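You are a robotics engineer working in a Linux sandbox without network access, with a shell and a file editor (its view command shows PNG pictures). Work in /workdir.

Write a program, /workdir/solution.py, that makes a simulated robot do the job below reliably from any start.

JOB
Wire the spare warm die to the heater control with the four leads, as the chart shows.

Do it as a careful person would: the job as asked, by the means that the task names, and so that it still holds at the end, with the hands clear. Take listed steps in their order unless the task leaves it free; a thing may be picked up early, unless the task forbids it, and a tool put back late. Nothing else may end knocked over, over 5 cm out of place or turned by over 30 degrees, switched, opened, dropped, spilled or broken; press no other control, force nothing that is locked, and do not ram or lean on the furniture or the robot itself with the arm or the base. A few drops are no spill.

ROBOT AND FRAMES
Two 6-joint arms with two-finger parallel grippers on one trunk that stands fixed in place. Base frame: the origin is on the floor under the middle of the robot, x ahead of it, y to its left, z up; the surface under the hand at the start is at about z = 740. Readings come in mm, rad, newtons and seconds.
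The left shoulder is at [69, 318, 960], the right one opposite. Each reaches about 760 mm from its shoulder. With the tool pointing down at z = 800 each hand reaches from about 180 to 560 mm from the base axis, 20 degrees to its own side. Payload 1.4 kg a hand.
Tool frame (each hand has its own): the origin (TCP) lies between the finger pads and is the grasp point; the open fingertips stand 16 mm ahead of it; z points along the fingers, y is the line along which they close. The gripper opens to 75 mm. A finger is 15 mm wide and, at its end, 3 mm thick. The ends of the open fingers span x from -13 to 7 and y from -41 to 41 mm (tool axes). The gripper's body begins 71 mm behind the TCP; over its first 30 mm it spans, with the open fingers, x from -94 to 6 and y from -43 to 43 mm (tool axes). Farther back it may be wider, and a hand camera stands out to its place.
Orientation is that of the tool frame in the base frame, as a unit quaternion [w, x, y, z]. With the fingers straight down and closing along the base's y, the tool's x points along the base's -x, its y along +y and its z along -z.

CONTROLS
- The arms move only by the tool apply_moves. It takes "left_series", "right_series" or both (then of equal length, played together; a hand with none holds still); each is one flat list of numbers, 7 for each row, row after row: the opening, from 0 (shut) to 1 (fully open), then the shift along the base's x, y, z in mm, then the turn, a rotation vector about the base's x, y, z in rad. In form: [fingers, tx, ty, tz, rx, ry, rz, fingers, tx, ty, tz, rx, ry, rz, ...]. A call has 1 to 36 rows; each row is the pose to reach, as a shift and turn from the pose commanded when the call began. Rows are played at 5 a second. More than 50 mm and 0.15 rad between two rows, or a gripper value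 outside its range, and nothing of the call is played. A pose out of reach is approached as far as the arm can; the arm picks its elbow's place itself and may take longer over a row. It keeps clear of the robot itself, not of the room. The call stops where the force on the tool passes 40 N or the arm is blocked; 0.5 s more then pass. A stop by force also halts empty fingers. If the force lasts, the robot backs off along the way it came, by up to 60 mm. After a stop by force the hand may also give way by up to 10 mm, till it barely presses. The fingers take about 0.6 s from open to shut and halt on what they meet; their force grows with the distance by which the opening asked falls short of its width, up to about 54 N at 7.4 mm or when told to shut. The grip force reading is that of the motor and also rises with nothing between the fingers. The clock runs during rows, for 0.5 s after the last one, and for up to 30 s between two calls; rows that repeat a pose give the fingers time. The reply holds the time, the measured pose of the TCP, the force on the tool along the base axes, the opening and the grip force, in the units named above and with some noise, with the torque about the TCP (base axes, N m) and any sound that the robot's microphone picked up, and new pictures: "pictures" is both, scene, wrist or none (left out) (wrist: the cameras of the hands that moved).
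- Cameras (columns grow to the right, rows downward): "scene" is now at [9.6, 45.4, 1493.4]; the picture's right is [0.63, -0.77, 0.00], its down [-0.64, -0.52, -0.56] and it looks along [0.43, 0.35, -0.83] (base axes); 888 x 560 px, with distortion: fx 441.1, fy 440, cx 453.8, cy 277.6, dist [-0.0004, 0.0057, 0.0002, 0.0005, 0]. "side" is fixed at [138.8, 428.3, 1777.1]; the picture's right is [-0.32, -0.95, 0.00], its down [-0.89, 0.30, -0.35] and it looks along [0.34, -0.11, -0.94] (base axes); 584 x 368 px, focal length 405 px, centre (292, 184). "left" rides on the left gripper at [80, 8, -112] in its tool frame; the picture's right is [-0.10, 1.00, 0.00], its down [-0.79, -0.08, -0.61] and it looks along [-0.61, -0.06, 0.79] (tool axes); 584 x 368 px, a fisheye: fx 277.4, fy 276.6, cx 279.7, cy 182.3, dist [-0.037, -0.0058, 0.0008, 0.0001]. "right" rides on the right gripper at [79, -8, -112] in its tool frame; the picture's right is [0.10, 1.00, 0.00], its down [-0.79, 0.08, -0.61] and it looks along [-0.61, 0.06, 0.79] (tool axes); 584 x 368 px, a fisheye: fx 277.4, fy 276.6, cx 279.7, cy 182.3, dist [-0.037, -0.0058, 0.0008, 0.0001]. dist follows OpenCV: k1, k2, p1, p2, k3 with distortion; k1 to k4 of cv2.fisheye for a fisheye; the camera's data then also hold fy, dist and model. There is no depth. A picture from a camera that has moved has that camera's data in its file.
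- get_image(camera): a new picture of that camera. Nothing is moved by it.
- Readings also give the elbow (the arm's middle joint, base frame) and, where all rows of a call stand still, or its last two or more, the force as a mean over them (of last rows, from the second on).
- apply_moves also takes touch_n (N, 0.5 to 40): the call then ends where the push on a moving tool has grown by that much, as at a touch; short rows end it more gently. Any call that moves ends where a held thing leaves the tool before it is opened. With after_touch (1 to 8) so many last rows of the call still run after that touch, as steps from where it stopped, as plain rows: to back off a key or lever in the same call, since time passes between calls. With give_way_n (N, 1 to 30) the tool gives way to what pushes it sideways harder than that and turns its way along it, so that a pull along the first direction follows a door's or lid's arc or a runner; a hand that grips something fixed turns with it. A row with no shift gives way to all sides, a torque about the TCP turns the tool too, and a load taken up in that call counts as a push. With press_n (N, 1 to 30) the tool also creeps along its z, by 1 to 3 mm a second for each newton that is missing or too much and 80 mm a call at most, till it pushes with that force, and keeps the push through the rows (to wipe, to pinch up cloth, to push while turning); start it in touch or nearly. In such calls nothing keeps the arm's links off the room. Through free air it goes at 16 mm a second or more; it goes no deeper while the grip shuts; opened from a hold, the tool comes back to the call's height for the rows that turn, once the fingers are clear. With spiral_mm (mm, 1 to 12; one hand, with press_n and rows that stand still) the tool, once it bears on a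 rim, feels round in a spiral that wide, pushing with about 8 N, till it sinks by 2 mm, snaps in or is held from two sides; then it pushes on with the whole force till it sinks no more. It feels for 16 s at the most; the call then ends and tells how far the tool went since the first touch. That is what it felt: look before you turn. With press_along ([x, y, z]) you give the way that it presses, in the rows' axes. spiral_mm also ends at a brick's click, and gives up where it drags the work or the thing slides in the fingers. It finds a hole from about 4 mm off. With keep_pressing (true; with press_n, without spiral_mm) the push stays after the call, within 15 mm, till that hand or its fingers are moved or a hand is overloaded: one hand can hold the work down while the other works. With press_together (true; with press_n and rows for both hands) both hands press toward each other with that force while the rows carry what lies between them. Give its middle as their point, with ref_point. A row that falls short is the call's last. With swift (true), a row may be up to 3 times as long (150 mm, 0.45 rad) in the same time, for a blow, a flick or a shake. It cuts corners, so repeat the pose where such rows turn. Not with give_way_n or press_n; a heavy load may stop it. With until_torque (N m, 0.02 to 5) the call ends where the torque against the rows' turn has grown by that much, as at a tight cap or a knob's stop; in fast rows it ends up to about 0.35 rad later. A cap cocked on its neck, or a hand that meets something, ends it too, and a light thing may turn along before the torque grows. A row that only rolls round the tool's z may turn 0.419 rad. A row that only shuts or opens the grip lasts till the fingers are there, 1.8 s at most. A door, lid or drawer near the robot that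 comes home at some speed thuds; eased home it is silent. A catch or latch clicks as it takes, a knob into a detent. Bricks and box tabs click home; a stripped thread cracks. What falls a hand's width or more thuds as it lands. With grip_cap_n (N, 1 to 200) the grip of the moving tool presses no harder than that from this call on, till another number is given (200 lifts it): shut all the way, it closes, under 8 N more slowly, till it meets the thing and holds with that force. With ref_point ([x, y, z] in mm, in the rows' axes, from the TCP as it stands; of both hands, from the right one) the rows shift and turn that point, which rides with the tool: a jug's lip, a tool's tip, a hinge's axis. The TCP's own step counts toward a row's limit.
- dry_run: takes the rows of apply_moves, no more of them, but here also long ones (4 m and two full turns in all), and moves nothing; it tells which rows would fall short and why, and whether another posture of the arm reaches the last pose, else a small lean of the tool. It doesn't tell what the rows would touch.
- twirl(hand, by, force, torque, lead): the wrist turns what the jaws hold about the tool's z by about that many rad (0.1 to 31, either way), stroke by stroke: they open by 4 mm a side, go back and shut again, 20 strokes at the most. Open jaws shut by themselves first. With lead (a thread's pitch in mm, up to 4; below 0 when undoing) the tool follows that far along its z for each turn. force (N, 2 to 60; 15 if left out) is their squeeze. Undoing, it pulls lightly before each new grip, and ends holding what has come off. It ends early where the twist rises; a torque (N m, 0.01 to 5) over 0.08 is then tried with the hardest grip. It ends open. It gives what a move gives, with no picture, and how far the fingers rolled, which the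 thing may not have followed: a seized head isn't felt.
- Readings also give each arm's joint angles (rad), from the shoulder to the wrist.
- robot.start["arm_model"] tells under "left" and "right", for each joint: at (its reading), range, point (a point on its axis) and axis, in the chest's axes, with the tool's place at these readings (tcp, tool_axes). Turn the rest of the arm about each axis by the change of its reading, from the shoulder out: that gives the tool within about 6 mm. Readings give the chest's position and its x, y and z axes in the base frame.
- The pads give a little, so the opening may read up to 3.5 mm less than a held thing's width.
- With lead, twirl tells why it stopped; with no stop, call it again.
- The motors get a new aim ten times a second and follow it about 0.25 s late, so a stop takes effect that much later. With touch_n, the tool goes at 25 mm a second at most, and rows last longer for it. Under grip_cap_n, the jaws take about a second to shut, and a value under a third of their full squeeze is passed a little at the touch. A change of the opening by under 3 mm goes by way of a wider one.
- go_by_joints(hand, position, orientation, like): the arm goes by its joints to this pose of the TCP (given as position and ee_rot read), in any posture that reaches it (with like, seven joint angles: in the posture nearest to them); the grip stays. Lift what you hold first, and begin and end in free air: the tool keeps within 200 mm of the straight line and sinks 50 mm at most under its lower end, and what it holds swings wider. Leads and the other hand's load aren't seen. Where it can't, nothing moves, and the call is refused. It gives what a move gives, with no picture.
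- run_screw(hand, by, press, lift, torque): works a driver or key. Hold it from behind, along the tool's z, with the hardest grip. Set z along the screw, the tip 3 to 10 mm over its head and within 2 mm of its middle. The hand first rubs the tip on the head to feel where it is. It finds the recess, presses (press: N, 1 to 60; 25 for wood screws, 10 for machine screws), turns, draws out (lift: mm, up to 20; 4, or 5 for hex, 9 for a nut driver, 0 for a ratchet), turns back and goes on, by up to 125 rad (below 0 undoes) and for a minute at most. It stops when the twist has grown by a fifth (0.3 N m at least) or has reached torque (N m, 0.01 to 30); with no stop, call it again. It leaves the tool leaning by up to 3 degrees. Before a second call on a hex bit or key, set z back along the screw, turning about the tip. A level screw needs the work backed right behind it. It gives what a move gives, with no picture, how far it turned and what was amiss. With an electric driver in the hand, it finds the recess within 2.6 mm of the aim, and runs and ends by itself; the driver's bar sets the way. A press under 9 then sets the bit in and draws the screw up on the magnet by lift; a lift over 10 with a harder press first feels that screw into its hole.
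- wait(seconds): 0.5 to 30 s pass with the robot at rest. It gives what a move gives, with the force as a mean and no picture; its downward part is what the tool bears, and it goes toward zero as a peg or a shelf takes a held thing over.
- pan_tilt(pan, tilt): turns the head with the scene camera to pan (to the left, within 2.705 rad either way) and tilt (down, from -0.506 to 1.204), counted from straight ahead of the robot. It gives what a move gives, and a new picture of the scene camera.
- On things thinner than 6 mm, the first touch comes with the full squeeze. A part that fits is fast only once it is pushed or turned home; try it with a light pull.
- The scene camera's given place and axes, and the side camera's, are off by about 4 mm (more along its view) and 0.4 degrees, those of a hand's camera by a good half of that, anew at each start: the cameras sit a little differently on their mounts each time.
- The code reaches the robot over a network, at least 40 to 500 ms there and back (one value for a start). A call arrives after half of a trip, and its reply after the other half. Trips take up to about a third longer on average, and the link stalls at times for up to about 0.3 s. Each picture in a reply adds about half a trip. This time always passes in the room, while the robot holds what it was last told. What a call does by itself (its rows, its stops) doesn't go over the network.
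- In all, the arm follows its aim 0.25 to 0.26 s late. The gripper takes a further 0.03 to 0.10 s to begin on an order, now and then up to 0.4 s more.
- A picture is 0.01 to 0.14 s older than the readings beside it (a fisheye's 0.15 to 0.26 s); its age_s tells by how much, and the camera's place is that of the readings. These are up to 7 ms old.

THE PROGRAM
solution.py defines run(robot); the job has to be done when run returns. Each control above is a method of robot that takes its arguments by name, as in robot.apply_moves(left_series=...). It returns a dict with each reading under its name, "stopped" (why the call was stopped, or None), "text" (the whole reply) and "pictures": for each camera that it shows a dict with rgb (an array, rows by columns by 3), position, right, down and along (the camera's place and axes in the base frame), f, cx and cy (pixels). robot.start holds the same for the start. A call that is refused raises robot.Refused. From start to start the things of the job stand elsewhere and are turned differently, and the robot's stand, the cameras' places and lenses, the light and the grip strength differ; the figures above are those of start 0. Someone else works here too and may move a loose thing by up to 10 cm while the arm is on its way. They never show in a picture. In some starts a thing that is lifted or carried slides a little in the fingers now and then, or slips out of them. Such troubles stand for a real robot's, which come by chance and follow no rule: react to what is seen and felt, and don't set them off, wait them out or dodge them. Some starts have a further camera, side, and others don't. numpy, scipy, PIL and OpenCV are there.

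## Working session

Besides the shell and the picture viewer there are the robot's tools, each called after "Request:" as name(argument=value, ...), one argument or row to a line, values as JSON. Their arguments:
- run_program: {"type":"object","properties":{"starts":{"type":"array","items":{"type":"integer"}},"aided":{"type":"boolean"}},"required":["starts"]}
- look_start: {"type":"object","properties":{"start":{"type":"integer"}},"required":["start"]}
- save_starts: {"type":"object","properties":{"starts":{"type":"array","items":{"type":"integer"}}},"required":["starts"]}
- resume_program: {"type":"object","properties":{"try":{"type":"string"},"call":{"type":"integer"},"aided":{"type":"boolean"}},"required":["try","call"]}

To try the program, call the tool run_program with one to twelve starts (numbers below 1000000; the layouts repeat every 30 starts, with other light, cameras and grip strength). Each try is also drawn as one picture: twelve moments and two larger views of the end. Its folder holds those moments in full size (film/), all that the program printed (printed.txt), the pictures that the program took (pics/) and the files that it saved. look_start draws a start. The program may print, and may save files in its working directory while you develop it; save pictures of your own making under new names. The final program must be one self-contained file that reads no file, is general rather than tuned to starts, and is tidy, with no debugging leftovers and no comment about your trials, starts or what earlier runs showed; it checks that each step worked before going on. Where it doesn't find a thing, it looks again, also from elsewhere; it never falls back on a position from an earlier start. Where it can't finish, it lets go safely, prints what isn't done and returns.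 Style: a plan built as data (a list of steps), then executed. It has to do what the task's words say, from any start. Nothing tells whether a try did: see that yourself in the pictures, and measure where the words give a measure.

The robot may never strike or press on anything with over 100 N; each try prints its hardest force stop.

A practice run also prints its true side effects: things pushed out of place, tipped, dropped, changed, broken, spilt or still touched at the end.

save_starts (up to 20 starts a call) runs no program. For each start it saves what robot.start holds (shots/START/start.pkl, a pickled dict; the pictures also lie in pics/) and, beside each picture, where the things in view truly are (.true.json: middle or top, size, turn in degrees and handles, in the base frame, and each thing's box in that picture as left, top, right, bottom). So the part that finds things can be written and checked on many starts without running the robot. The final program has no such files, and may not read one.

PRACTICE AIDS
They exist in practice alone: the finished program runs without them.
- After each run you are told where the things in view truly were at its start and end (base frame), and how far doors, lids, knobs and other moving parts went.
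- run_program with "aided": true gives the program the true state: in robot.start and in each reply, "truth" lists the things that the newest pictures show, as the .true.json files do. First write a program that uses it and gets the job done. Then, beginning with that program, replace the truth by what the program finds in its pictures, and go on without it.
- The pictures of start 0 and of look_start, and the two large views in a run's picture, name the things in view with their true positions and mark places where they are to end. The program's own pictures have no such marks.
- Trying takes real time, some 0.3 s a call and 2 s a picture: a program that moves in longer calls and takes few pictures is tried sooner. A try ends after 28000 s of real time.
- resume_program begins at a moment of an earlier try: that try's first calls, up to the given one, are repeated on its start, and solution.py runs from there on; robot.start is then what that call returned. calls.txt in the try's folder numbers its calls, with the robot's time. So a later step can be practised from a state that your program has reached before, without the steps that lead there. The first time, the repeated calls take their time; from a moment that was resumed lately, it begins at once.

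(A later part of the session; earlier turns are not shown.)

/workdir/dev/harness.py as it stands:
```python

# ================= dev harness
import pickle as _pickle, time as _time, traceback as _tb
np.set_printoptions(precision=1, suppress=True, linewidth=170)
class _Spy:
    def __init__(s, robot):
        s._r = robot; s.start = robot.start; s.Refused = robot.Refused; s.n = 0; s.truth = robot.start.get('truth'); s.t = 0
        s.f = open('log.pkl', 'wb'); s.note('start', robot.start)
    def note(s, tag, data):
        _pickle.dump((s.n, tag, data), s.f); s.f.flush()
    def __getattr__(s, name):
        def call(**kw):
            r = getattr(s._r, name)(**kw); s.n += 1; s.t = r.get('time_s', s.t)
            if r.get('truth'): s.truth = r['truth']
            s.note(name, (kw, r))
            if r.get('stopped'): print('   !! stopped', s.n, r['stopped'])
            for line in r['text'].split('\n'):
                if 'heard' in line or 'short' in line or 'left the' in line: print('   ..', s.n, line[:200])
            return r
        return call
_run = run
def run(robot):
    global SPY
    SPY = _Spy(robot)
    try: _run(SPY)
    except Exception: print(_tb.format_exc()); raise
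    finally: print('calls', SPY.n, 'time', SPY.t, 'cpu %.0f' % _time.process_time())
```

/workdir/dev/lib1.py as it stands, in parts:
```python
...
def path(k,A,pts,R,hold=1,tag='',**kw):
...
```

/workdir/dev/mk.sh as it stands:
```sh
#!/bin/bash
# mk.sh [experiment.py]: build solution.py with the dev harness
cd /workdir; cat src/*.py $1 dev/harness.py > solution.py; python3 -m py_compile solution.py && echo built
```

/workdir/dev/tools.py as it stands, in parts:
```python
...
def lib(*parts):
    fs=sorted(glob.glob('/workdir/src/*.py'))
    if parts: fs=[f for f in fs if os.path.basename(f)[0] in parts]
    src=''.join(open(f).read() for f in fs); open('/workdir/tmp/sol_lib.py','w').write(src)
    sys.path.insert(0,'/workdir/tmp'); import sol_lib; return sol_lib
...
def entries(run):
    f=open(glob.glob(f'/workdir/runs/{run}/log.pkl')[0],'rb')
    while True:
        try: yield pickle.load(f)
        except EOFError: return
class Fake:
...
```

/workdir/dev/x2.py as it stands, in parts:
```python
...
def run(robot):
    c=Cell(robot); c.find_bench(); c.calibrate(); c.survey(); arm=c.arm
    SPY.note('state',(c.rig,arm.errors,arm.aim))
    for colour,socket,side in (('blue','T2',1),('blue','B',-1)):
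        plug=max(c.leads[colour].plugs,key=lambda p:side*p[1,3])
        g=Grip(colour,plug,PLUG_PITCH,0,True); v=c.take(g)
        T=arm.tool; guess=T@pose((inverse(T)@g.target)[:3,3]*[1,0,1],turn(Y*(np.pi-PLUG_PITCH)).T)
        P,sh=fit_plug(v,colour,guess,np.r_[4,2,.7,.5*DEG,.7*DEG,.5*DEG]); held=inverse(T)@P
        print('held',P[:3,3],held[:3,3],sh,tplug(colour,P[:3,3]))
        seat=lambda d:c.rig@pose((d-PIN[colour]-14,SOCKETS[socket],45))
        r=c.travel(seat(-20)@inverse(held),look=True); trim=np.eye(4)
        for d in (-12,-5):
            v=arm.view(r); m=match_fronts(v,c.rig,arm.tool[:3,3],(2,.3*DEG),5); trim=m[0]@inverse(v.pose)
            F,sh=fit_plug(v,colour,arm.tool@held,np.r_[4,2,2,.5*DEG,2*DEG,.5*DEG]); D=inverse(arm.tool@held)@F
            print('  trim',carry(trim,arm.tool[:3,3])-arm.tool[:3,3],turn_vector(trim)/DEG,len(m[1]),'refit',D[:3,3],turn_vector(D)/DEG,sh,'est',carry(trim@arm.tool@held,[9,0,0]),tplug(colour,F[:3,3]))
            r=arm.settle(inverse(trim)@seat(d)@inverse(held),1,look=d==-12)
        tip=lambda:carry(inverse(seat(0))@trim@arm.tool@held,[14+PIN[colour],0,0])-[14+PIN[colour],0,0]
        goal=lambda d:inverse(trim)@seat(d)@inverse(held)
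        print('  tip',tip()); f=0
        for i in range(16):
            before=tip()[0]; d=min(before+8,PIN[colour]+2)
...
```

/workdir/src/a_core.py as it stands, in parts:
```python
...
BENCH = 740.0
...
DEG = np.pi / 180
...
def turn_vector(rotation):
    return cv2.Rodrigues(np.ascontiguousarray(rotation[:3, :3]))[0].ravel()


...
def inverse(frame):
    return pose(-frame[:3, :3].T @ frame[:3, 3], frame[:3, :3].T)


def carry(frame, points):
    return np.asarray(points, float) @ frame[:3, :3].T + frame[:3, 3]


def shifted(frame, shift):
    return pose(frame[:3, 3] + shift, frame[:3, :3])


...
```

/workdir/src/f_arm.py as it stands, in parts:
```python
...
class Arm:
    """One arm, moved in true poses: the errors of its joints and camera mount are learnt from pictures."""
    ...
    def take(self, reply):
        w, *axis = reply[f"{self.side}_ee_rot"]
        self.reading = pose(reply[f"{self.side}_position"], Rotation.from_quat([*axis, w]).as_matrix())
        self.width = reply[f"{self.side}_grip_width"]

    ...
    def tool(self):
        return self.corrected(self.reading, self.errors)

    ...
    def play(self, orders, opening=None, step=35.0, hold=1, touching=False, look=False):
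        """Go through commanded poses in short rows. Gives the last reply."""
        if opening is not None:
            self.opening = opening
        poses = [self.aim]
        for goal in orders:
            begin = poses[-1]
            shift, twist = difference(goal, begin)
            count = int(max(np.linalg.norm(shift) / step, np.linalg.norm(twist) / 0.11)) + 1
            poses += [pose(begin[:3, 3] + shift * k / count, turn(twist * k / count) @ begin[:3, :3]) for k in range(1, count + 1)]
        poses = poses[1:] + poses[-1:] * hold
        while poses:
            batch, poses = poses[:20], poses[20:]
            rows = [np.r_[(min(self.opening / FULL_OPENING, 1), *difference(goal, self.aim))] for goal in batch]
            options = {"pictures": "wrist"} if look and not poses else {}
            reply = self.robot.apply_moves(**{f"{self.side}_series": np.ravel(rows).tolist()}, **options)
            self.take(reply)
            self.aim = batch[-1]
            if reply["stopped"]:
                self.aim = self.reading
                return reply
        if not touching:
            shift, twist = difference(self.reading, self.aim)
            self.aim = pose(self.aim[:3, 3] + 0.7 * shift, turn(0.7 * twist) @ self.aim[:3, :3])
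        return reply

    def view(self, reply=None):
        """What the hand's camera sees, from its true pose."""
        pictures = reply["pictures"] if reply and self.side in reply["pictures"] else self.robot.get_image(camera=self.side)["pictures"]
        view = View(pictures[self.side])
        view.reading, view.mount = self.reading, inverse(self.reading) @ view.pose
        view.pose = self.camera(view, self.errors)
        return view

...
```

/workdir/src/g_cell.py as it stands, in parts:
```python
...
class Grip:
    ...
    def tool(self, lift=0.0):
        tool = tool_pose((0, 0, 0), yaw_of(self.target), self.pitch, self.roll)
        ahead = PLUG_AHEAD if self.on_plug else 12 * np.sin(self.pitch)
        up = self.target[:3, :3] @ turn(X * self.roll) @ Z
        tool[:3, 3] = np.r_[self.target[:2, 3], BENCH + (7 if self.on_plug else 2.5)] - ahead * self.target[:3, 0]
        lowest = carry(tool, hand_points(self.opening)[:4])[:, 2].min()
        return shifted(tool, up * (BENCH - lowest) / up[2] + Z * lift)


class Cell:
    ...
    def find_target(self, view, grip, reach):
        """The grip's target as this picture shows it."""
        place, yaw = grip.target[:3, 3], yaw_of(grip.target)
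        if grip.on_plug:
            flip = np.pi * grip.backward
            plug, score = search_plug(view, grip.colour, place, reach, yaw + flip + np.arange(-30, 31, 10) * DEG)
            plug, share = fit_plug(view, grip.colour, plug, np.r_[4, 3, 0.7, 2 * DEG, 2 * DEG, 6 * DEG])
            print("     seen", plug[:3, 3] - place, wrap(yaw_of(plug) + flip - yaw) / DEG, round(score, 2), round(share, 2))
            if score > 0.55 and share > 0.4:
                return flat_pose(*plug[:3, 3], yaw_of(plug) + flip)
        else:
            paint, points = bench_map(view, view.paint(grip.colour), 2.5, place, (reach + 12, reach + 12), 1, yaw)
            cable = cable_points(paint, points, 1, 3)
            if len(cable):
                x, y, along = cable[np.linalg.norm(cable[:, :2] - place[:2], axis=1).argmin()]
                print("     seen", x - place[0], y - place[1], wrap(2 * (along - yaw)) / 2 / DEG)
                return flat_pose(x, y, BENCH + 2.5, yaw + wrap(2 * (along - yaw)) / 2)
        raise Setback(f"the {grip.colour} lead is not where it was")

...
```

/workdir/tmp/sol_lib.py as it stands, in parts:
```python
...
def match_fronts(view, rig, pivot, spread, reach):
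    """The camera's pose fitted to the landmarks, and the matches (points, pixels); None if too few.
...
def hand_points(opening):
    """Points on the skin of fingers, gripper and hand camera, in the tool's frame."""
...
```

```bash
cd /workdir; cat > tmp/m1.py <<'EOF'
import sys; sys.path.insert(0,'/workdir/dev')
from tools import *
S=lib()
E=list(entries('013_start13'))
for n,tag,d in E:
    if tag=='start': st=d
    if tag=='state': rig,err,aim=d
arm=S.Arm(Fake(st),'left'); arm.errors=err
for n,tag,d in E:
    if tag=='apply_moves' and 'left' in d[1]['pictures'] and n>20:
        r=d[1]; arm.take(r); v=arm.view(r)
        print(n,'tool',arm.tool[:3,3],'age',r['pictures']['left'].get('age_s'),'joints',np.array(r['left_joint angles']))
        if n>=30:
            for reach,sp in ((5,(2,.3*S.DEG)),(12,(5,1.5*S.DEG))):
                m=S.match_fronts(v,rig,arm.tool[:3,3],sp,reach)
                if m is None: print('none'); continue
                trim=m[0]@S.inverse(v.pose); print(len(m[1]),S.carry(trim,arm.tool[:3,3])-arm.tool[:3,3],S.turn_vector(trim)/S.DEG)
print([ (n,tag) for n,tag,d in E][-12:])
for n,tag,d in E[-3:]:
    if tag=='apply_moves': print(n,np.reshape(d[0]['left_series'],(-1,7))[-4:],d[1]['text'][:900])
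EOF
python3 tmp/m1.py
```

```text
24 tool [358.6  612.92 804.78] age 0.23 joints [-0.67  0.54  0.    1.95  0.24  2.08  0.8 ]
25 tool [360.32 614.71 775.4 ] age 0.24 joints [-0.67  0.63  0.    1.95  0.16  2.09  0.82]
29 tool [358.27 616.36 760.83] age 0.223 joints [-0.67  0.68  0.    1.94  0.14  2.09  0.81]
31 tool [474.66 390.52 798.06] age 0.222 joints [-0.23  0.47  0.    2.15 -0.1   1.43 -0.23]
none
17 [ 0.1   1.44 -1.17] [-0.04 -0.87  0.03]
[(21, 'apply_moves'), (22, 'get_image'), (22, 'state'), (23, 'apply_moves'), (24, 'apply_moves'), (25, 'apply_moves'), (26, 'apply_moves'), (27, 'apply_moves'), (28, 'apply_moves'), (29, 'apply_moves'), (30, 'apply_moves'), (31, 'apply_moves')]
29 [[0. 0. 0. 0. 0. 0. 0.]
 [0. 0. 0. 0. 0. 0. 0.]
 [0. 0. 0. 0. 0. 0. 0.]
 [0. 0. 0. 0. 0. 0. 0.]] time_s: 85.4
left_position: [353.4, 604.4, 755.6]
left_ee_rot: [-0.201, 0.678, -0.665, -0.239]
left_contact_force: [-1.7, -2.1, 6.1]
left_mean force: [-1.74, -2.12, 6.67]
left_moment: [-0.02, -0.07, -0.02]
left_grip_width: 13.1
left_grip_force: 49.8
left_joint angles: [-0.674, 0.675, 0.0, 1.943, 0.141, 2.091, 0.813]
left_elbow: [205.2, 415.0, 1166.1]
right_position: [-10.6, -505.1, 1025.3]
right_ee_rot: [0.071, 0.807, 0.578, -0.101]
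right_contact_force: [0.0, -0.2, 0.1]
right_mean force: [-0.09, -0.61, 0.13]
right_moment: [-0.03, 0.01, 0.02]
right_grip_width: 19.6
right_grip_force: 0.0
right_joint angles: [-1.901, -0.253, 0.0, 1.85, 1.295, 1.571, -0.002]
right_elbow: [75.0, -257.0, 1216.1]
left joints allow a turn about the tool's z of: [2.967, -1.222]
chest position: [-0.3, 0.1, 960.1]
chest axes: [[1.0, 0.0, 0.0001], [0.0, 1.0, 0.0002], [-0.0001, -0.0002, 1.0]]
head pan, tilt: [0.613, 
30 [[   0.     91.01 -135.15   81.07   -0.09   -0.     -1.03]
 [   0.     95.45 -145.78   81.44   -0.08   -0.01   -1.11]
 [   0.     99.88 -156.4    81.81   -0.08   -0.01   -1.19]
 [   0.    103.87 -167.21   82.36   -0.07   -0.01   -1.26]] time_s: 90.2
left_position: [454.1, 435.4, 822.9]
left_ee_rot: [0.272, -0.162, 0.947, 0.045]
left_contact_force: [2.1, 2.1, 0.9]
left_moment: [-0.03, 0.08, -0.02]
left_grip_width: 13.1
left_grip_force: 50.7
left_joint angles: [-0.33, 0.41, 0.0, 2.046, 0.126, 1.573, 0.009]
left_elbow: [179.0, 341.0, 1202.0]
right_position: [-10.6, -505.1, 1025.3]
right_ee_rot: [0.071, 0.807, 0.578, -0.101]
right_contact_force: [-0.1, -0.1, 0.0]
right_moment: [0.02, 0.02, 0.02]
right_grip_width: 19.6
right_grip_force: 0.1
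right_joint angles: [-1.901, -0.253, 0.0, 1.85, 1.295, 1.571, -0.002]
right_elbow: [75.0, -257.0, 1216.1]
left joints allow a turn about the tool's z of: [2.094, -2.094]
chest position: [-0.2, 0.2, 960.1]
chest axes: [[1.0, 0.0, 0.0], [0.0, 1.0, 0.0], [0.0, 0.0, 1.0]]
head pan, tilt: [0.613, 0.951]
31 [[  0.    17.1  -55.15   3.99   0.02  -0.06  -0.38]
 [  0.    17.29 -55.11 -15.41   0.02  -0.06  -0.38]
 [  0.    17.48 -55.07 -34.81   0.02  -0.06  -0.38]
 [  0.    17.48 -55.07 -34.81   0.02  -0.06  -0.38]] time_s: 92.5
left_position: [472.4, 380.3, 792.8]
left_ee_rot: [0.313, 0.024, 0.949, 0.003]
left_contact_force: [-2.4, 0.9, 2.7]
left_moment: [-0.03, 0.07, -0.02]
left_grip_width: 13.1
left_grip_force: 49.4
left_joint angles: [-0.225, 0.473, 0.0, 2.147, -0.101, 1.428, -0.23]
left_elbow: [197.1, 330.8, 1194.9]
right_position: [-10.6, -505.1, 1025.3]
right_ee_rot: [0.071, 0.807, 0.578, -0.101]
right_contact_force: [-0.3, -1.4, 0.4]
right_moment: [-0.01, 0.05, -0.01]
right_grip_width: 19.6
right_grip_force: 0.1
right_joint angles: [-1.901, -0.253, 0.0, 1.85, 1.295, 1.571, -0.002]
right_elbow: [75.0, -257.0, 1216.1]
left joints allow a turn about the tool's z of: [1.745, -2.269]
chest position: [-0.2, 0.2, 960.1]
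chest axes: [[1.0, 0.0, 0.0], [0.0, 1.0, 0.0], [0.0, 0.0, 1.0]]
head pan, tilt: [0.613, 0.951]
```

```bash
cd /workdir; python3 - <<'EOF'
import re
p='src/f_arm.py'; s=open(p).read()
s=s.replace("poses = poses[1:] + poses[-1:] * hold\n","poses = poses[1:] + poses[-1:] * (hold + look)\n")
open(p,'w').write(s)
p='src/g_cell.py'; s=open(p).read()
s=s.replace("""        tool[:3, 3] = np.r_[self.target[:2, 3], BENCH + (7 if self.on_plug else 2.5)] - ahead * self.target[:3, 0]
        lowest = carry(tool, hand_points(self.opening)[:4])[:, 2].min()
        return shifted(tool, up * (BENCH - lowest) / up[2] + Z * lift)""","""        tool[:3, 3] = self.target[:3, 3] - ahead * self.target[:3, 0]
        floor = self.target[2, 3] - (7 if self.on_plug else 2.5)
        lowest = carry(tool, hand_points(self.opening)[:4])[:, 2].min()
        return shifted(tool, up * (floor - lowest) / up[2] + Z * lift)""")
s=s.replace("np.r_[4, 3, 0.7, 2 * DEG, 2 * DEG, 6 * DEG])","np.r_[6, 3, 3, 1.5 * DEG, 1.5 * DEG, 6 * DEG])")
open(p,'w').write(s)
p='dev/x2.py'; s=open(p).read()
s=s.replace("(2,.3*DEG),5)","(4,1*DEG),8)").replace("np.r_[4,2,.7,.5*DEG,.7*DEG,.5*DEG]","np.r_[1.5,2,1.5,.5*DEG,.7*DEG,.5*DEG]")
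open(p,'w').write(s)
EOF
dev/mk.sh dev/x2.py
```

```text
built
```

Request:
run_program(
  starts=[13],
  aided=true,
)

```text
start 13: the program ran to its end; ended at 281 s after 152 calls; force stops 0; side effects: none; picture: runs/014_start13/film.png
truly, at the start (base frame, mm): red lead middle [437.0, 281.0, 743.0]; red plug middle [438.0, 521.0, 747.0], turned 128.0 degrees; red plug middle [438.0, 41.0, 747.0], turned -137.0 degrees; orange lead middle [314.0, 273.0, 743.0]; orange plug middle [338.0, 511.0, 747.0], turned 111.0 degrees; orange plug middle [291.0, 34.0, 747.0], turned -135.0 degrees; green lead middle [494.0, 444.0, 743.0]; green plug middle [472.0, 693.0, 747.0], turned 83.0 degrees; green plug middle [515.0, 195.0, 747.0], turned -80.0 degrees; blue lead middle [370.0, 368.0, 743.0]; blue plug middle [355.0, 618.0, 747.0], turned 71.0 degrees; blue plug middle [383.0, 119.0, 747.0], turned -68.0 degrees
truly, at the end (base frame, mm): red lead middle [377.0, 313.0, 743.0]; red plug middle [455.0, 500.0, 747.0], turned 69.0 degrees; red plug middle [431.0, 90.0, 747.0], turned -119.0 degrees; orange lead middle [270.0, 268.0, 743.0]; orange plug middle [321.0, 480.0, 747.0], turned 99.0 degrees; orange plug middle [373.0, 80.0, 747.0], turned -96.0 degrees; green lead middle [494.0, 444.0, 743.0]; green plug middle [472.0, 693.0, 747.0], turned 83.0 degrees; green plug middle [515.0, 195.0, 747.0], turned -81.0 degrees; blue lead middle [388.0, 308.0, 762.0]; blue plug middle [523.0, 376.0, 785.0], turned -154.0 degrees; blue plug middle [525.0, 236.0, 785.0], turned -6.0 degrees; wiring chart middle [773.0, 296.0, 903.0], turned -98.0 degrees
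.2] ([523.0, 376.0, 786.0], 88)
   pull -5 [18.4  0.9 -2.1] ([523.0, 376.0, 786.0], 88)
   pull 0 [19.9 -0.5 -1.1] ([523.0, 376.0, 786.0], 88)
     seen [ 1.1 -1.7 -0.4] -0.6637767087961821 1.25 1.0
     seen [-0.4  0.4  1. ] -0.32148119067665415 1.09 0.93
     down [-3.1 -2.6  3.3]
     shut 13.1
held [395.7  80.3 748.6] [-1.   0.1 15.5] 0.8 ([396.0, 65.0, 747.0], 90)
  trim [ 0.1 -1.6 -1.4] [-0.1 -0.8 -0.2] 16 refit [ 0.9  0.2 -0.5] [ 0.  -1.7 -0.5] 0.9285714285714286 est [490.1 241.3 784. ] ([484.0, 232.0, 785.0], 90)
  trim [-0.  -1.6 -1.2] [-0.1 -0.8 -0.3] 18 refit [ 2.5  0.2 -1.3] [-0.1  0.3 -0.7] 0.85 est [497.6 245.3 784.1] ([492.0, 236.0, 785.0], 90)
  tip [-4.2 -0.3  0.5]
   push 0 [2.3 0.3 0.2] [-0.1 -0.   0.3] [-2.3, -0.2, 1.5] ([507.0, 236.0, 786.0], 90)
   push 0 [ 7.8 -0.5 -0.6] [-0.   0.1  0.2] [-1.8, 0.1, 0.4] ([512.0, 236.0, 785.0], 90)
   push 0 [11.3 -0.2 -0.6] [-0.1  0.6  0.1] [-3.6, 0.2, 2.1] ([516.0, 236.0, 786.0], 89)
   push 0 [12.2 -0.1 -0.8] [0.  0.9 0.1] [-4.9, 0.8, 2.5] ([516.0, 236.0, 786.0], 89)
   push 2.5 [13.3  0.1 -0.3] [ 0.2  1.2 -0.1] [-6.0, -0.5, 2.7] ([517.0, 236.0, 786.0], 88)
   push 5.0 [19.7  0.4  0.4] [-0.3  0.  -0.2] [-4.9, -0.9, 0.0] ([523.0, 236.0, 785.0], 89)
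   push 5.0 [20.5  0.5  0.2] [-0.2  0.8 -0.1] [-10.1, 1.2, 1.6] ([523.0, 236.0, 786.0], 89)
   push 7.5 [21.3  0.7  0.4] [-0.   1.3 -0.2] [-11.4, 0.2, 3.1] ([524.0, 236.0, 786.0], 88)
   push 10.0 [22.   0.7  0.6] [-0.   1.3 -0.2] [-16.6, 0.8, 3.1] ([524.0, 236.0, 786.0], 88)
   push 12.5 [22.9  0.6  1.2] [ 0.1  1.3 -0.2] [-18.9, -1.3, 3.5] ([524.0, 236.0, 786.0], 88)
   push 15.0 [24.8  1.   1.6] [ 0.3  1.1 -0.1] [-21.5, 1.2, 4.1] ([525.0, 236.0, 786.0], 88)
   pull 0 [20.5 -0.7 -1.1] ([525.0, 236.0, 786.0], 89)
   pull -5 [18.9 -1.6 -2. ] ([525.0, 236.0, 786.0], 89)
   pull 0 [20.6 -1.  -0.8] ([525.0, 236.0, 785.0], 89)
     seen 1.7312591767141043 -1.062333481075484 3.337599761844146
     seen 0.08546039663860938 0.0009755008808838284 -1.097166773262724
     down [-0.9  0.3  3. ]
     shut 2.9
     seen 3.508918666548823 1.38533980630217 0.2763868172652984
     seen 0.5796021356941878 0.22991441326644235 -0.20037348268012542
     down [-0.3  0.   5.8]
     shut 2.3
   .. 115 left hand out of reach, approached as far as the arm can: row 1 (row 1: the arm would meet the robot's body; short by 15.0 mm and 0.0 rad)
platform 770 320.0
platform 793 320.0
platform 805 317.5
platform 815 317.5
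platform 825 262.5
platform 835 262.5
calls 122 time 276.4 cpu 10
```

```bash
cd /workdir; sed -n 12,45p runs/014_start13/printed.txt | cut -c1-220; ls runs/014_start13/pics | grep png | tr '\n' ' '; cat tmp/grid.py
```

```text
errors [-0.2  0.   0.7 -1.9 -0.4 -2.9] [ 3.6 12.2 10.1  0.4 -0.2 -1.7] [-0.2  0.2  0.1]
     seen [3.  2.1 0.9] 3.3628629408876023 1.27 1.0
     seen [-0.6  0.2  0.7] 0.743624648888073 1.04 1.0
     down [-2.1  0.7  3. ]
     shut 13.1
held [358.3 622.9 749.2] [ 0.1 -0.2 15.5] 0.9512195121951219 ([355.0, 618.0, 747.0], 90)
  trim [-0.5  1.2 -0.9] [-0.1 -0.8  0. ] 16 refit [ 2.5  0.  -1. ] [-0.1  0.2 -0.2] 1.0 est [492.9 389.5 785.8] ([487.0, 379.0, 786.0], 91)
  trim [ 0.2  1.1 -1.4] [-0.1 -0.9  0.1] 16 refit [ 1.8  0.4 -0.7] [-0.  -0.3 -0.4] 1.0 est [499.1 386.1 784.3] ([492.0, 376.0, 786.0], 90)
  tip [-5.7 -0.1 -1.5]
   push 0 [ 1.7 -1.3  3.5] [-0.2 -0.2 -0.2] [-2.1, -0.1, 1.6] ([505.0, 376.0, 790.0], 90)
   push 0 [ 6.4 -0.8 -0.6] [-0.3  0.7 -0.1] [-2.8, 0.2, 0.5] ([510.0, 376.0, 786.0], 89)
   push 0 [10.9 -0.4 -0.9] [-0.2  0.8  0. ] [-2.4, 0.9, 0.5] ([514.0, 376.0, 786.0], 89)
   push 0 [12.6 -0.9 -1.2] [-0.1  1.2  0.2] [-8.7, -0.7, 1.8] ([516.0, 376.0, 786.0], 88)
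   push 2.5 [14.4 -0.9 -0.5] [0.  1.2 0.1] [-7.0, -0.1, 1.5] ([517.0, 376.0, 786.0], 88)
   push 5.0 [19.3 -0.9 -0.1] [ 0.2  0.7 -0.2] [-7.4, 0.1, -0.9] ([521.0, 376.0, 786.0], 88)
   push 5.0 [20.7 -1.  -0.2] [-0.   1.1 -0.1] [-10.8, -0.9, 1.8] ([522.0, 376.0, 786.0], 88)
   push 7.5 [21.5 -0.6  0.2] [-0.   1.4 -0.1] [-12.1, -1.4, 2.7] ([522.0, 376.0, 786.0], 88)
   push 10.0 [22.3 -0.9  0.7] [0.1 1.3 0. ] [-15.4, -0.6, 2.4] ([523.0, 376.0, 786.0], 88)
   push 12.5 [23.3 -0.8  1.1] [-0.   1.2 -0.1] [-17.0, -1.6, 3.1] ([523.0, 376.0, 786.0], 87)
   push 15.0 [24.1 -0.9  1.6] [-0.1  1.4 -0.3] [-18.5, -1.2, 2.6] ([523.0, 376.0, 786.0], 87)
   pull 0 [19.8  1.7 -1.2] ([523.0, 376.0, 786.0], 88)
   pull -5 [18.4  0.9 -2.1] ([523.0, 376.0, 786.0], 88)
   pull 0 [19.9 -0.5 -1.1] ([523.0, 376.0, 786.0], 88)
     seen [ 1.1 -1.7 -0.4] -0.6637767087961821 1.25 1.0
     seen [-0.4  0.4  1. ] -0.32148119067665415 1.09 0.93
     down [-3.1 -2.6  3.3]
     shut 13.1
held [395.7  80.3 748.6] [-1.   0.1 15.5] 0.8 ([396.0, 65.0, 747.0], 90)
  trim [ 0.1 -1.6 -1.4] [-0.1 -0.8 -0.2] 16 refit [ 0.9  0.2 -0.5] [ 0.  -1.7 -0.5] 0.9285714285714286 est [490.1 241.3 784. ] ([484.0, 232.0, 785.0], 90)
  trim [-0.  -1.6 -1.2] [-0.1 -0.8 -0.3] 18 refit [ 2.5  0.2 -1.3] [-0.1  0.3 -0.7] 0.85 est [497.6 245.3 784.1] ([492.0, 236.0, 785.0], 90)
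  tip [-4.2 -0.3  0.5]
   push 0 [2.3 0.3 0.2] [-0.1 -0.   0.3] [-2.3, -0.2, 1.5] ([507.0, 236.0, 786.0], 90)
   push 0 [ 7.8 -0.5 -0.6] [-0.   0.1  0.2] [-1.8, 0.1, 0.4] ([512.0, 236.0, 785.0], 90)
   push 0 [11.3 -0.2 -0.6] [-0.1  0.6  0.1] [-3.6, 0.2, 2.1] ([516.0, 236.0, 786.0], 89)
000_left.png 000_right.png 000_scene.png 000_side.png 007_scene.png 008_scene.png 011_left.png 012_left.png 016_left.png 017_left.png 019_left.png 020_left.png 022_left.png 025_left.png 026_left.png 028_left.png 032_scene.png 035_left.png 036_left.png 040_left.png 043_left.png 044_left.png 050_left.png 053_left.png 069_left.png 073_scene.png 077_left.png 078_left.png 082_left.png 084_left.png 086_left.png 088_left.png 090_left.png 105_left.png 109_scene.png 111_left.png 112_left.png 119_left.png 120_left.png 121_scene.png 122_left.png 123_scene.png 124_left.png 126_left.png 130_scene.png 133_left.png 135_left.png 138_left.png 139_left.png 140_scene.png 141_left.png 142_scene.png 143_left.png 145_left.png 148_scene.png import sys,cv2,numpy as np
# grid.py out cols scale files...
out,cols,sc=sys.argv[1],int(sys.argv[2]),float(sys.argv[3])
ims=[]
for f in sys.argv[4:]:
    im=cv2.imread(f)
    if f.endswith('left.png') or f.endswith('right.png'): im=im[::-1,::-1].copy()
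    im=cv2.resize(im,(int(584*sc),int(368*sc)),interpolation=cv2.INTER_CUBIC)
    cv2.putText(im,f.split('/')[-1][:-4],(3,16),0,.6,(0,255,255),1); ims.append(im)
while len(ims)%cols: ims.append(ims[0]*0)
cv2.imwrite(out,np.vstack([np.hstack(ims[i:i+cols]) for i in range(0,len(ims),cols)]))
```

View /workdir/runs/014_start13/film.png

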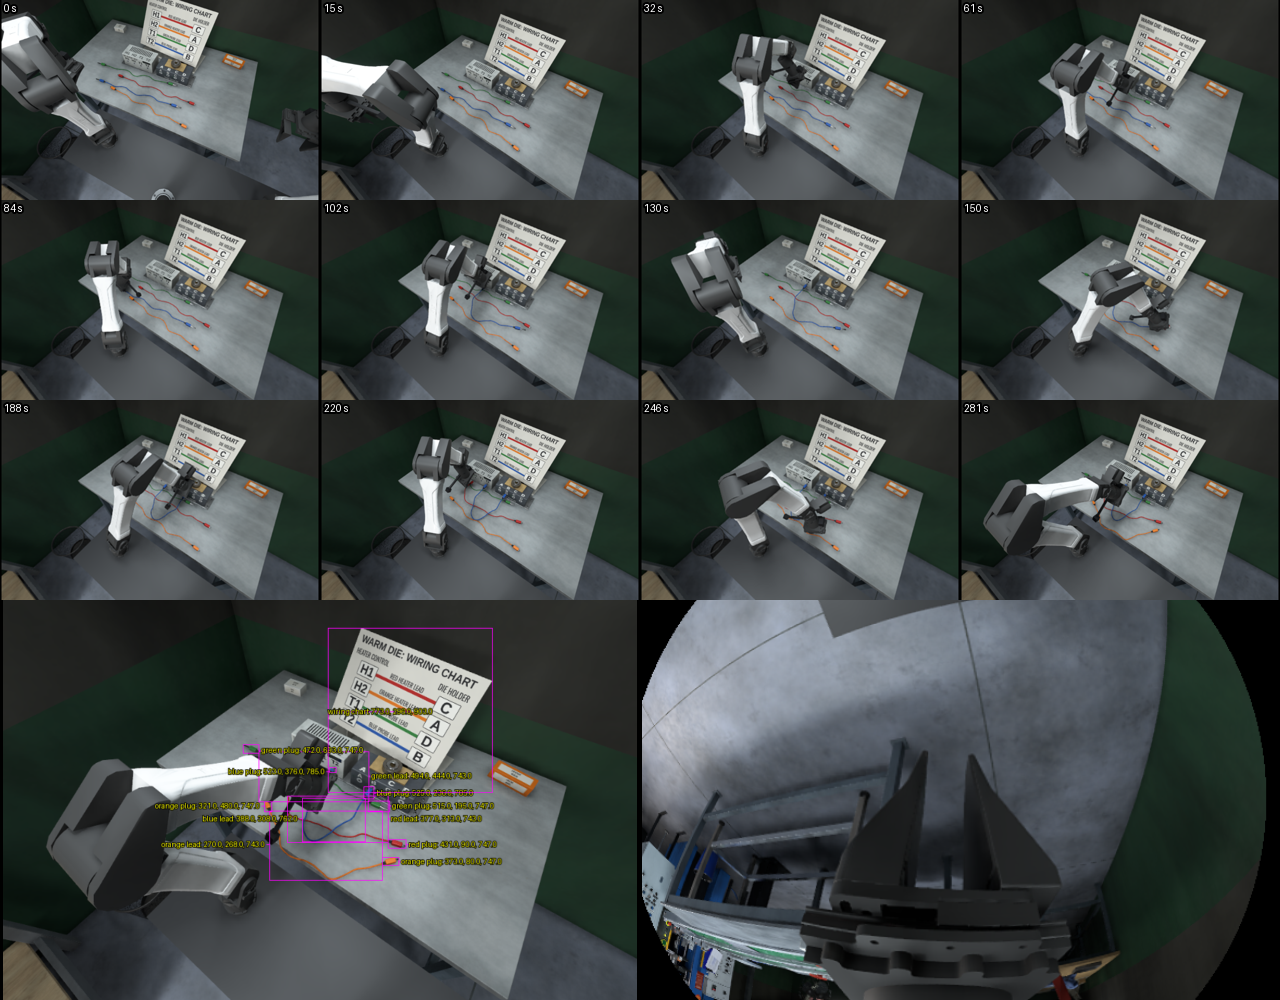

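```bash
cd /workdir/runs/014_start13/pics; python3 /workdir/tmp/grid.py /workdir/tmp/a.png 2 1.3 044_left.png 053_left.png 069_left.png 105_left.png
```

```text
(no output)
```

View /workdir/tmp/a.png

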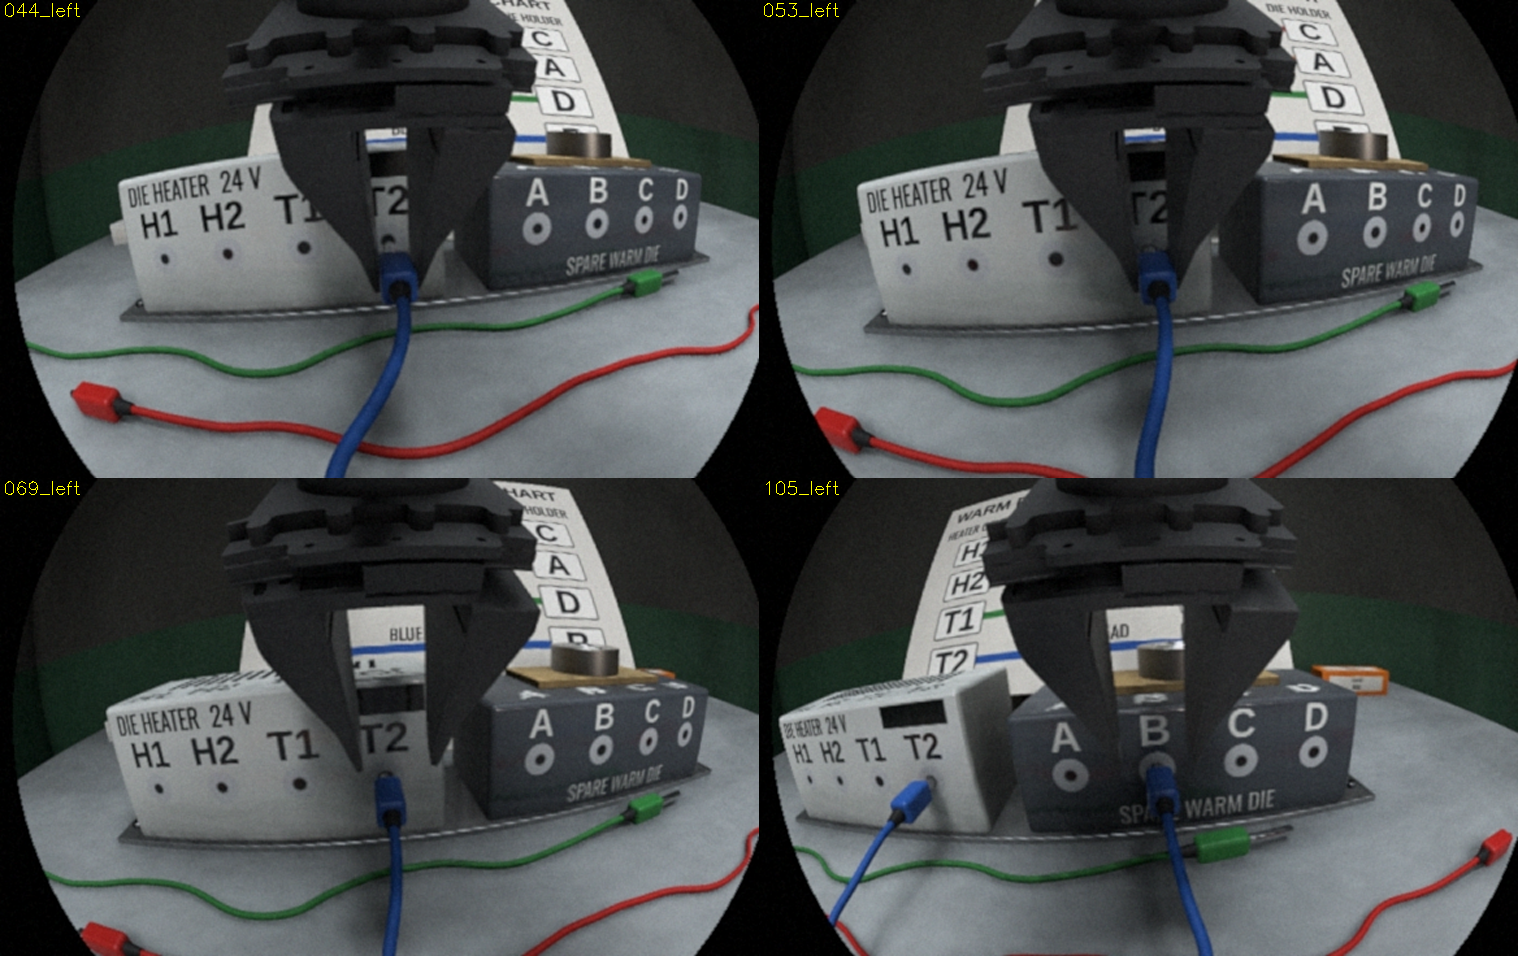

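```bash
cd /workdir; cat > tmp/m2.py <<'EOF'
import sys; sys.path.insert(0,'/workdir/dev')
from tools import *
E=list(entries('014_start13'))
for n,tag,d in E:
    if tag=='apply_moves' and 33<=n<=52:
        r=d[1]; t=[t for t in r.get('truth',[]) if t['name']=='blue plug']; t=max(t,key=lambda t:t['centre'][0]) if t else None
        print(n,r['left_position'],r['left_contact_force'],r['left_moment'],r['left_grip_width'],np.array(r['left_joint angles'])[[3,4,5,6]],t and {k:t[k] for k in t if k not in('name','size','box')})
for n,tag,d in E:
    if tag=='apply_moves' and n==46: print(d[1]['text'])
EOF
python3 tmp/m2.py | cut -c1-260; sed -n 30,56p runs/014_start13/calls.txt | tr '\n' ';'
```

```text
33 [484.6, 377.2, 791.9] [-1.9, 0.5, 0.7] [0.06, 0.0, -0.02] 13.1 [ 2.07 -0.05  1.45 -0.22] {'centre': [498.0, 377.0, 785.0], 'yaw': 25.0, 'tilt': 89, 'foot_top_z': [777.0, 792.0]}
34 [484.4, 376.9, 791.8] [-3.7, 0.0, -1.0] [0.07, -0.07, -0.02] 13.1 [ 2.07 -0.04  1.45 -0.22] {'centre': [498.0, 376.0, 785.0], 'yaw': 25.0, 'tilt': 89, 'foot_top_z': [777.0, 792.0]}
35 [484.2, 376.7, 791.8] [-0.5, 0.7, -1.9] [0.02, -0.01, -0.03] 13.1 [ 2.07 -0.04  1.45 -0.22] {'centre': [497.0, 376.0, 785.0], 'yaw': 24.0, 'tilt': 89, 'foot_top_z': [777.0, 792.0]}
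36 [491.6, 375.6, 796.5] [-2.1, -0.1, 1.6] [0.0, -0.06, -0.04] 13.1 [ 2.04 -0.03  1.45 -0.22] {'centre': [505.0, 376.0, 790.0], 'yaw': 46.0, 'tilt': 90, 'foot_top_z': [782.0, 797.0]}
37 [496.4, 376.1, 793.2] [-2.8, 0.2, 0.5] [-0.02, -0.05, -0.04] 13.1 [ 2.   -0.01  1.45 -0.21] {'centre': [510.0, 376.0, 786.0], 'yaw': 24.0, 'tilt': 89, 'foot_top_z': [778.0, 794.0]}
38 [500.9, 376.3, 793.1] [-2.4, 0.9, 0.5] [-0.01, -0.07, -0.04] 13.1 [ 1.98  0.01  1.45 -0.21] {'centre': [514.0, 376.0, 786.0], 'yaw': 18.0, 'tilt': 89, 'foot_top_z': [778.0, 794.0]}
39 [502.7, 375.7, 793.2] [-8.7, -0.7, 1.8] [0.01, -0.16, -0.09] 13.1 [ 1.96  0.03  1.46 -0.21] {'centre': [516.0, 376.0, 786.0], 'yaw': 13.0, 'tilt': 88, 'foot_top_z': [778.0, 794.0]}
40 [504.5, 375.7, 794.0] [-7.0, -0.1, 1.5] [-0.07, -0.12, -0.03] 13.1 [ 1.95  0.03  1.46 -0.21] {'centre': [517.0, 376.0, 786.0], 'yaw': 6.0, 'tilt': 88, 'foot_top_z': [778.0, 794.0]}
41 [509.3, 376.0, 793.8] [-7.4, 0.1, -0.9] [0.0, 0.23, 0.02] 13.1 [ 1.94  0.02  1.46 -0.21] {'centre': [521.0, 376.0, 786.0], 'yaw': 5.0, 'tilt': 88, 'foot_top_z': [778.0, 794.0]}
42 [510.7, 375.9, 794.2] [-10.8, -0.9, 1.8] [0.01, -0.16, -0.06] 13.1 [ 1.92  0.04  1.46 -0.21] {'centre': [522.0, 376.0, 786.0], 'yaw': 7.0, 'tilt': 88, 'foot_top_z': [778.0, 794.0]}
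43 [511.6, 376.3, 794.9] [-12.1, -1.4, 2.7] [-0.02, -0.17, -0.07] 13.1 [ 1.91  0.06  1.46 -0.21] {'centre': [522.0, 376.0, 786.0], 'yaw': 8.0, 'tilt': 88, 'foot_top_z': [778.0, 795.0]}
44 [512.3, 375.8, 795.3] [-15.4, -0.6, 2.4] [0.03, -0.16, -0.05] 13.1 [ 1.91  0.05  1.46 -0.21] {'centre': [523.0, 376.0, 786.0], 'yaw': 7.0, 'tilt': 88, 'foot_top_z': [778.0, 795.0]}
45 [513.3, 376.1, 795.7] [-17.0, -1.6, 3.1] [0.1, -0.18, -0.06] 13.1 [ 1.91  0.06  1.46 -0.21] {'centre': [523.0, 376.0, 786.0], 'yaw': 8.0, 'tilt': 87, 'foot_top_z': [778.0, 795.0]}
46 [514.2, 376.1, 796.3] [-18.5, -1.2, 2.6] [0.05, -0.08, -0.01] 13.1 [ 1.9   0.07  1.46 -0.21] {'centre': [523.0, 376.0, 786.0], 'yaw': 8.0, 'tilt': 87, 'foot_top_z': [778.0, 795.0]}
47 [509.8, 378.1, 793.2] [1.9, 0.2, 2.9] [-0.02, -0.07, 0.09] 13.1 [ 1.93  0.04  1.46 -0.21] {'centre': [523.0, 376.0, 786.0], 'yaw': 4.0, 'tilt': 88, 'foot_top_z': [778.0, 794.0]}
48 [508.5, 377.3, 792.5] [4.8, 0.0, 0.4] [-0.01, -0.12, 0.05] 13.1 [ 1.93  0.04  1.46 -0.2 ] {'centre': [523.0, 376.0, 786.0], 'yaw': 6.0, 'tilt': 88, 'foot_top_z': [778.0, 794.0]}
49 [509.9, 376.1, 793.2] [-2.0, 0.6, 1.2] [-0.06, -0.24, -0.05] 13.1 [ 1.93  0.03  1.46 -0.21] {'centre': [523.0, 376.0, 786.0], 'yaw': 3.0, 'tilt': 88, 'foot_top_z': [778.0, 794.0]}
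50 [512.2, 376.3, 794.7] [-1.3, 0.5, 0.2] [0.01, 0.06, 0.01] 28.1 [ 1.93  0.03  1.46 -0.21] {'centre': [523.0, 376.0, 785.0], 'yaw': -150.0, 'tilt': 90, 'foot_top_z': [778.0, 792.0]}
51 [494.4, 374.4, 821.8] [2.2, -0.8, -1.5] [0.03, -0.03, 0.02] 28.1 [ 2.    0.07  1.45 -0.21] {'centre': [523.0, 376.0, 785.0], 'yaw': -150.0, 'tilt': 90, 'foot_top_z': [778.0, 792.0]}
52 [227.2, 588.4, 957.7] [-3.1, -4.5, -3.0] [0.03, -0.09, -0.03] 28.1 [ 1.9   0.81  1.5  -0.15] {'centre': [523.0, 376.0, 785.0], 'yaw': -150.0, 'tilt': 90, 'foot_top_z': [778.0, 792.0]}
time_s: 115.4
left_position: [514.2, 376.1, 796.3]
left_ee_rot: [0.293, 0.028, 0.956, 0.003]
left_contact_force: [-18.5, -1.2, 2.6]
left_moment: [0.05, -0.08, -0.01]
left_grip_width: 13.1
left_grip_force: 49.4
left_joint angles: [-0.187, 0.593, 0.0, 1.899, 0.066, 1.457, -0.211]
left_elbow: [225.0, 330.9, 1179.2]
right_position: [-10.7, -505.4, 1025.7]
right_ee_rot: [0.071, 0.806, 0.578, -0.102]
right_contact_force: [0.8, 0.3, 0.0]
right_moment: [-0.03, -0.01, 0.03]
right_grip_width: 19.6
right_grip_force: 0.1
right_joint angles: [-1.901, -0.253, 0.0, 1.848, 1.297, 1.573, -0.003]
right_elbow: [75.1, -256.0, 1215.8]
left joints allow a turn about the tool's z of: [1.745, -2.269]
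chest position: [-0.6, 0.2, 960.1]
chest axes: [[1.0, 0.0, 0.0004], [0.0, 1.0, 0.0], [-0.0004, 0.0, 1.0]]
head pan, tilt: [0.614, 0.951]
30 93.3 s apply_moves;31 94.8 s apply_moves;32 96.0 s apply_moves;33 97.1 s apply_moves;34 98.1 s apply_moves;35 99.2 s apply_moves;36 100.6 s apply_moves;37 102.0 s apply_moves;38 103.3 s apply_moves;39 104.4 s apply_moves;40 106.0 s apply_moves;41 107.7 s apply_moves;42 108.7 s apply_moves;43 110.4 s apply_moves;44 112.0 s apply_moves;45 113.7 s apply_moves;46 115.4 s apply_moves;47 118.6 s apply_moves;48 120.3 s apply_moves;49 121.9 s apply_moves;50 123.4 s apply_moves;51 124.8 s apply_moves;52 129.6 s apply_moves;53 132.6 s apply_moves;54 132.8 s get_image;55 137.9 s apply_moves;56 142.6 s apply_moves;
```

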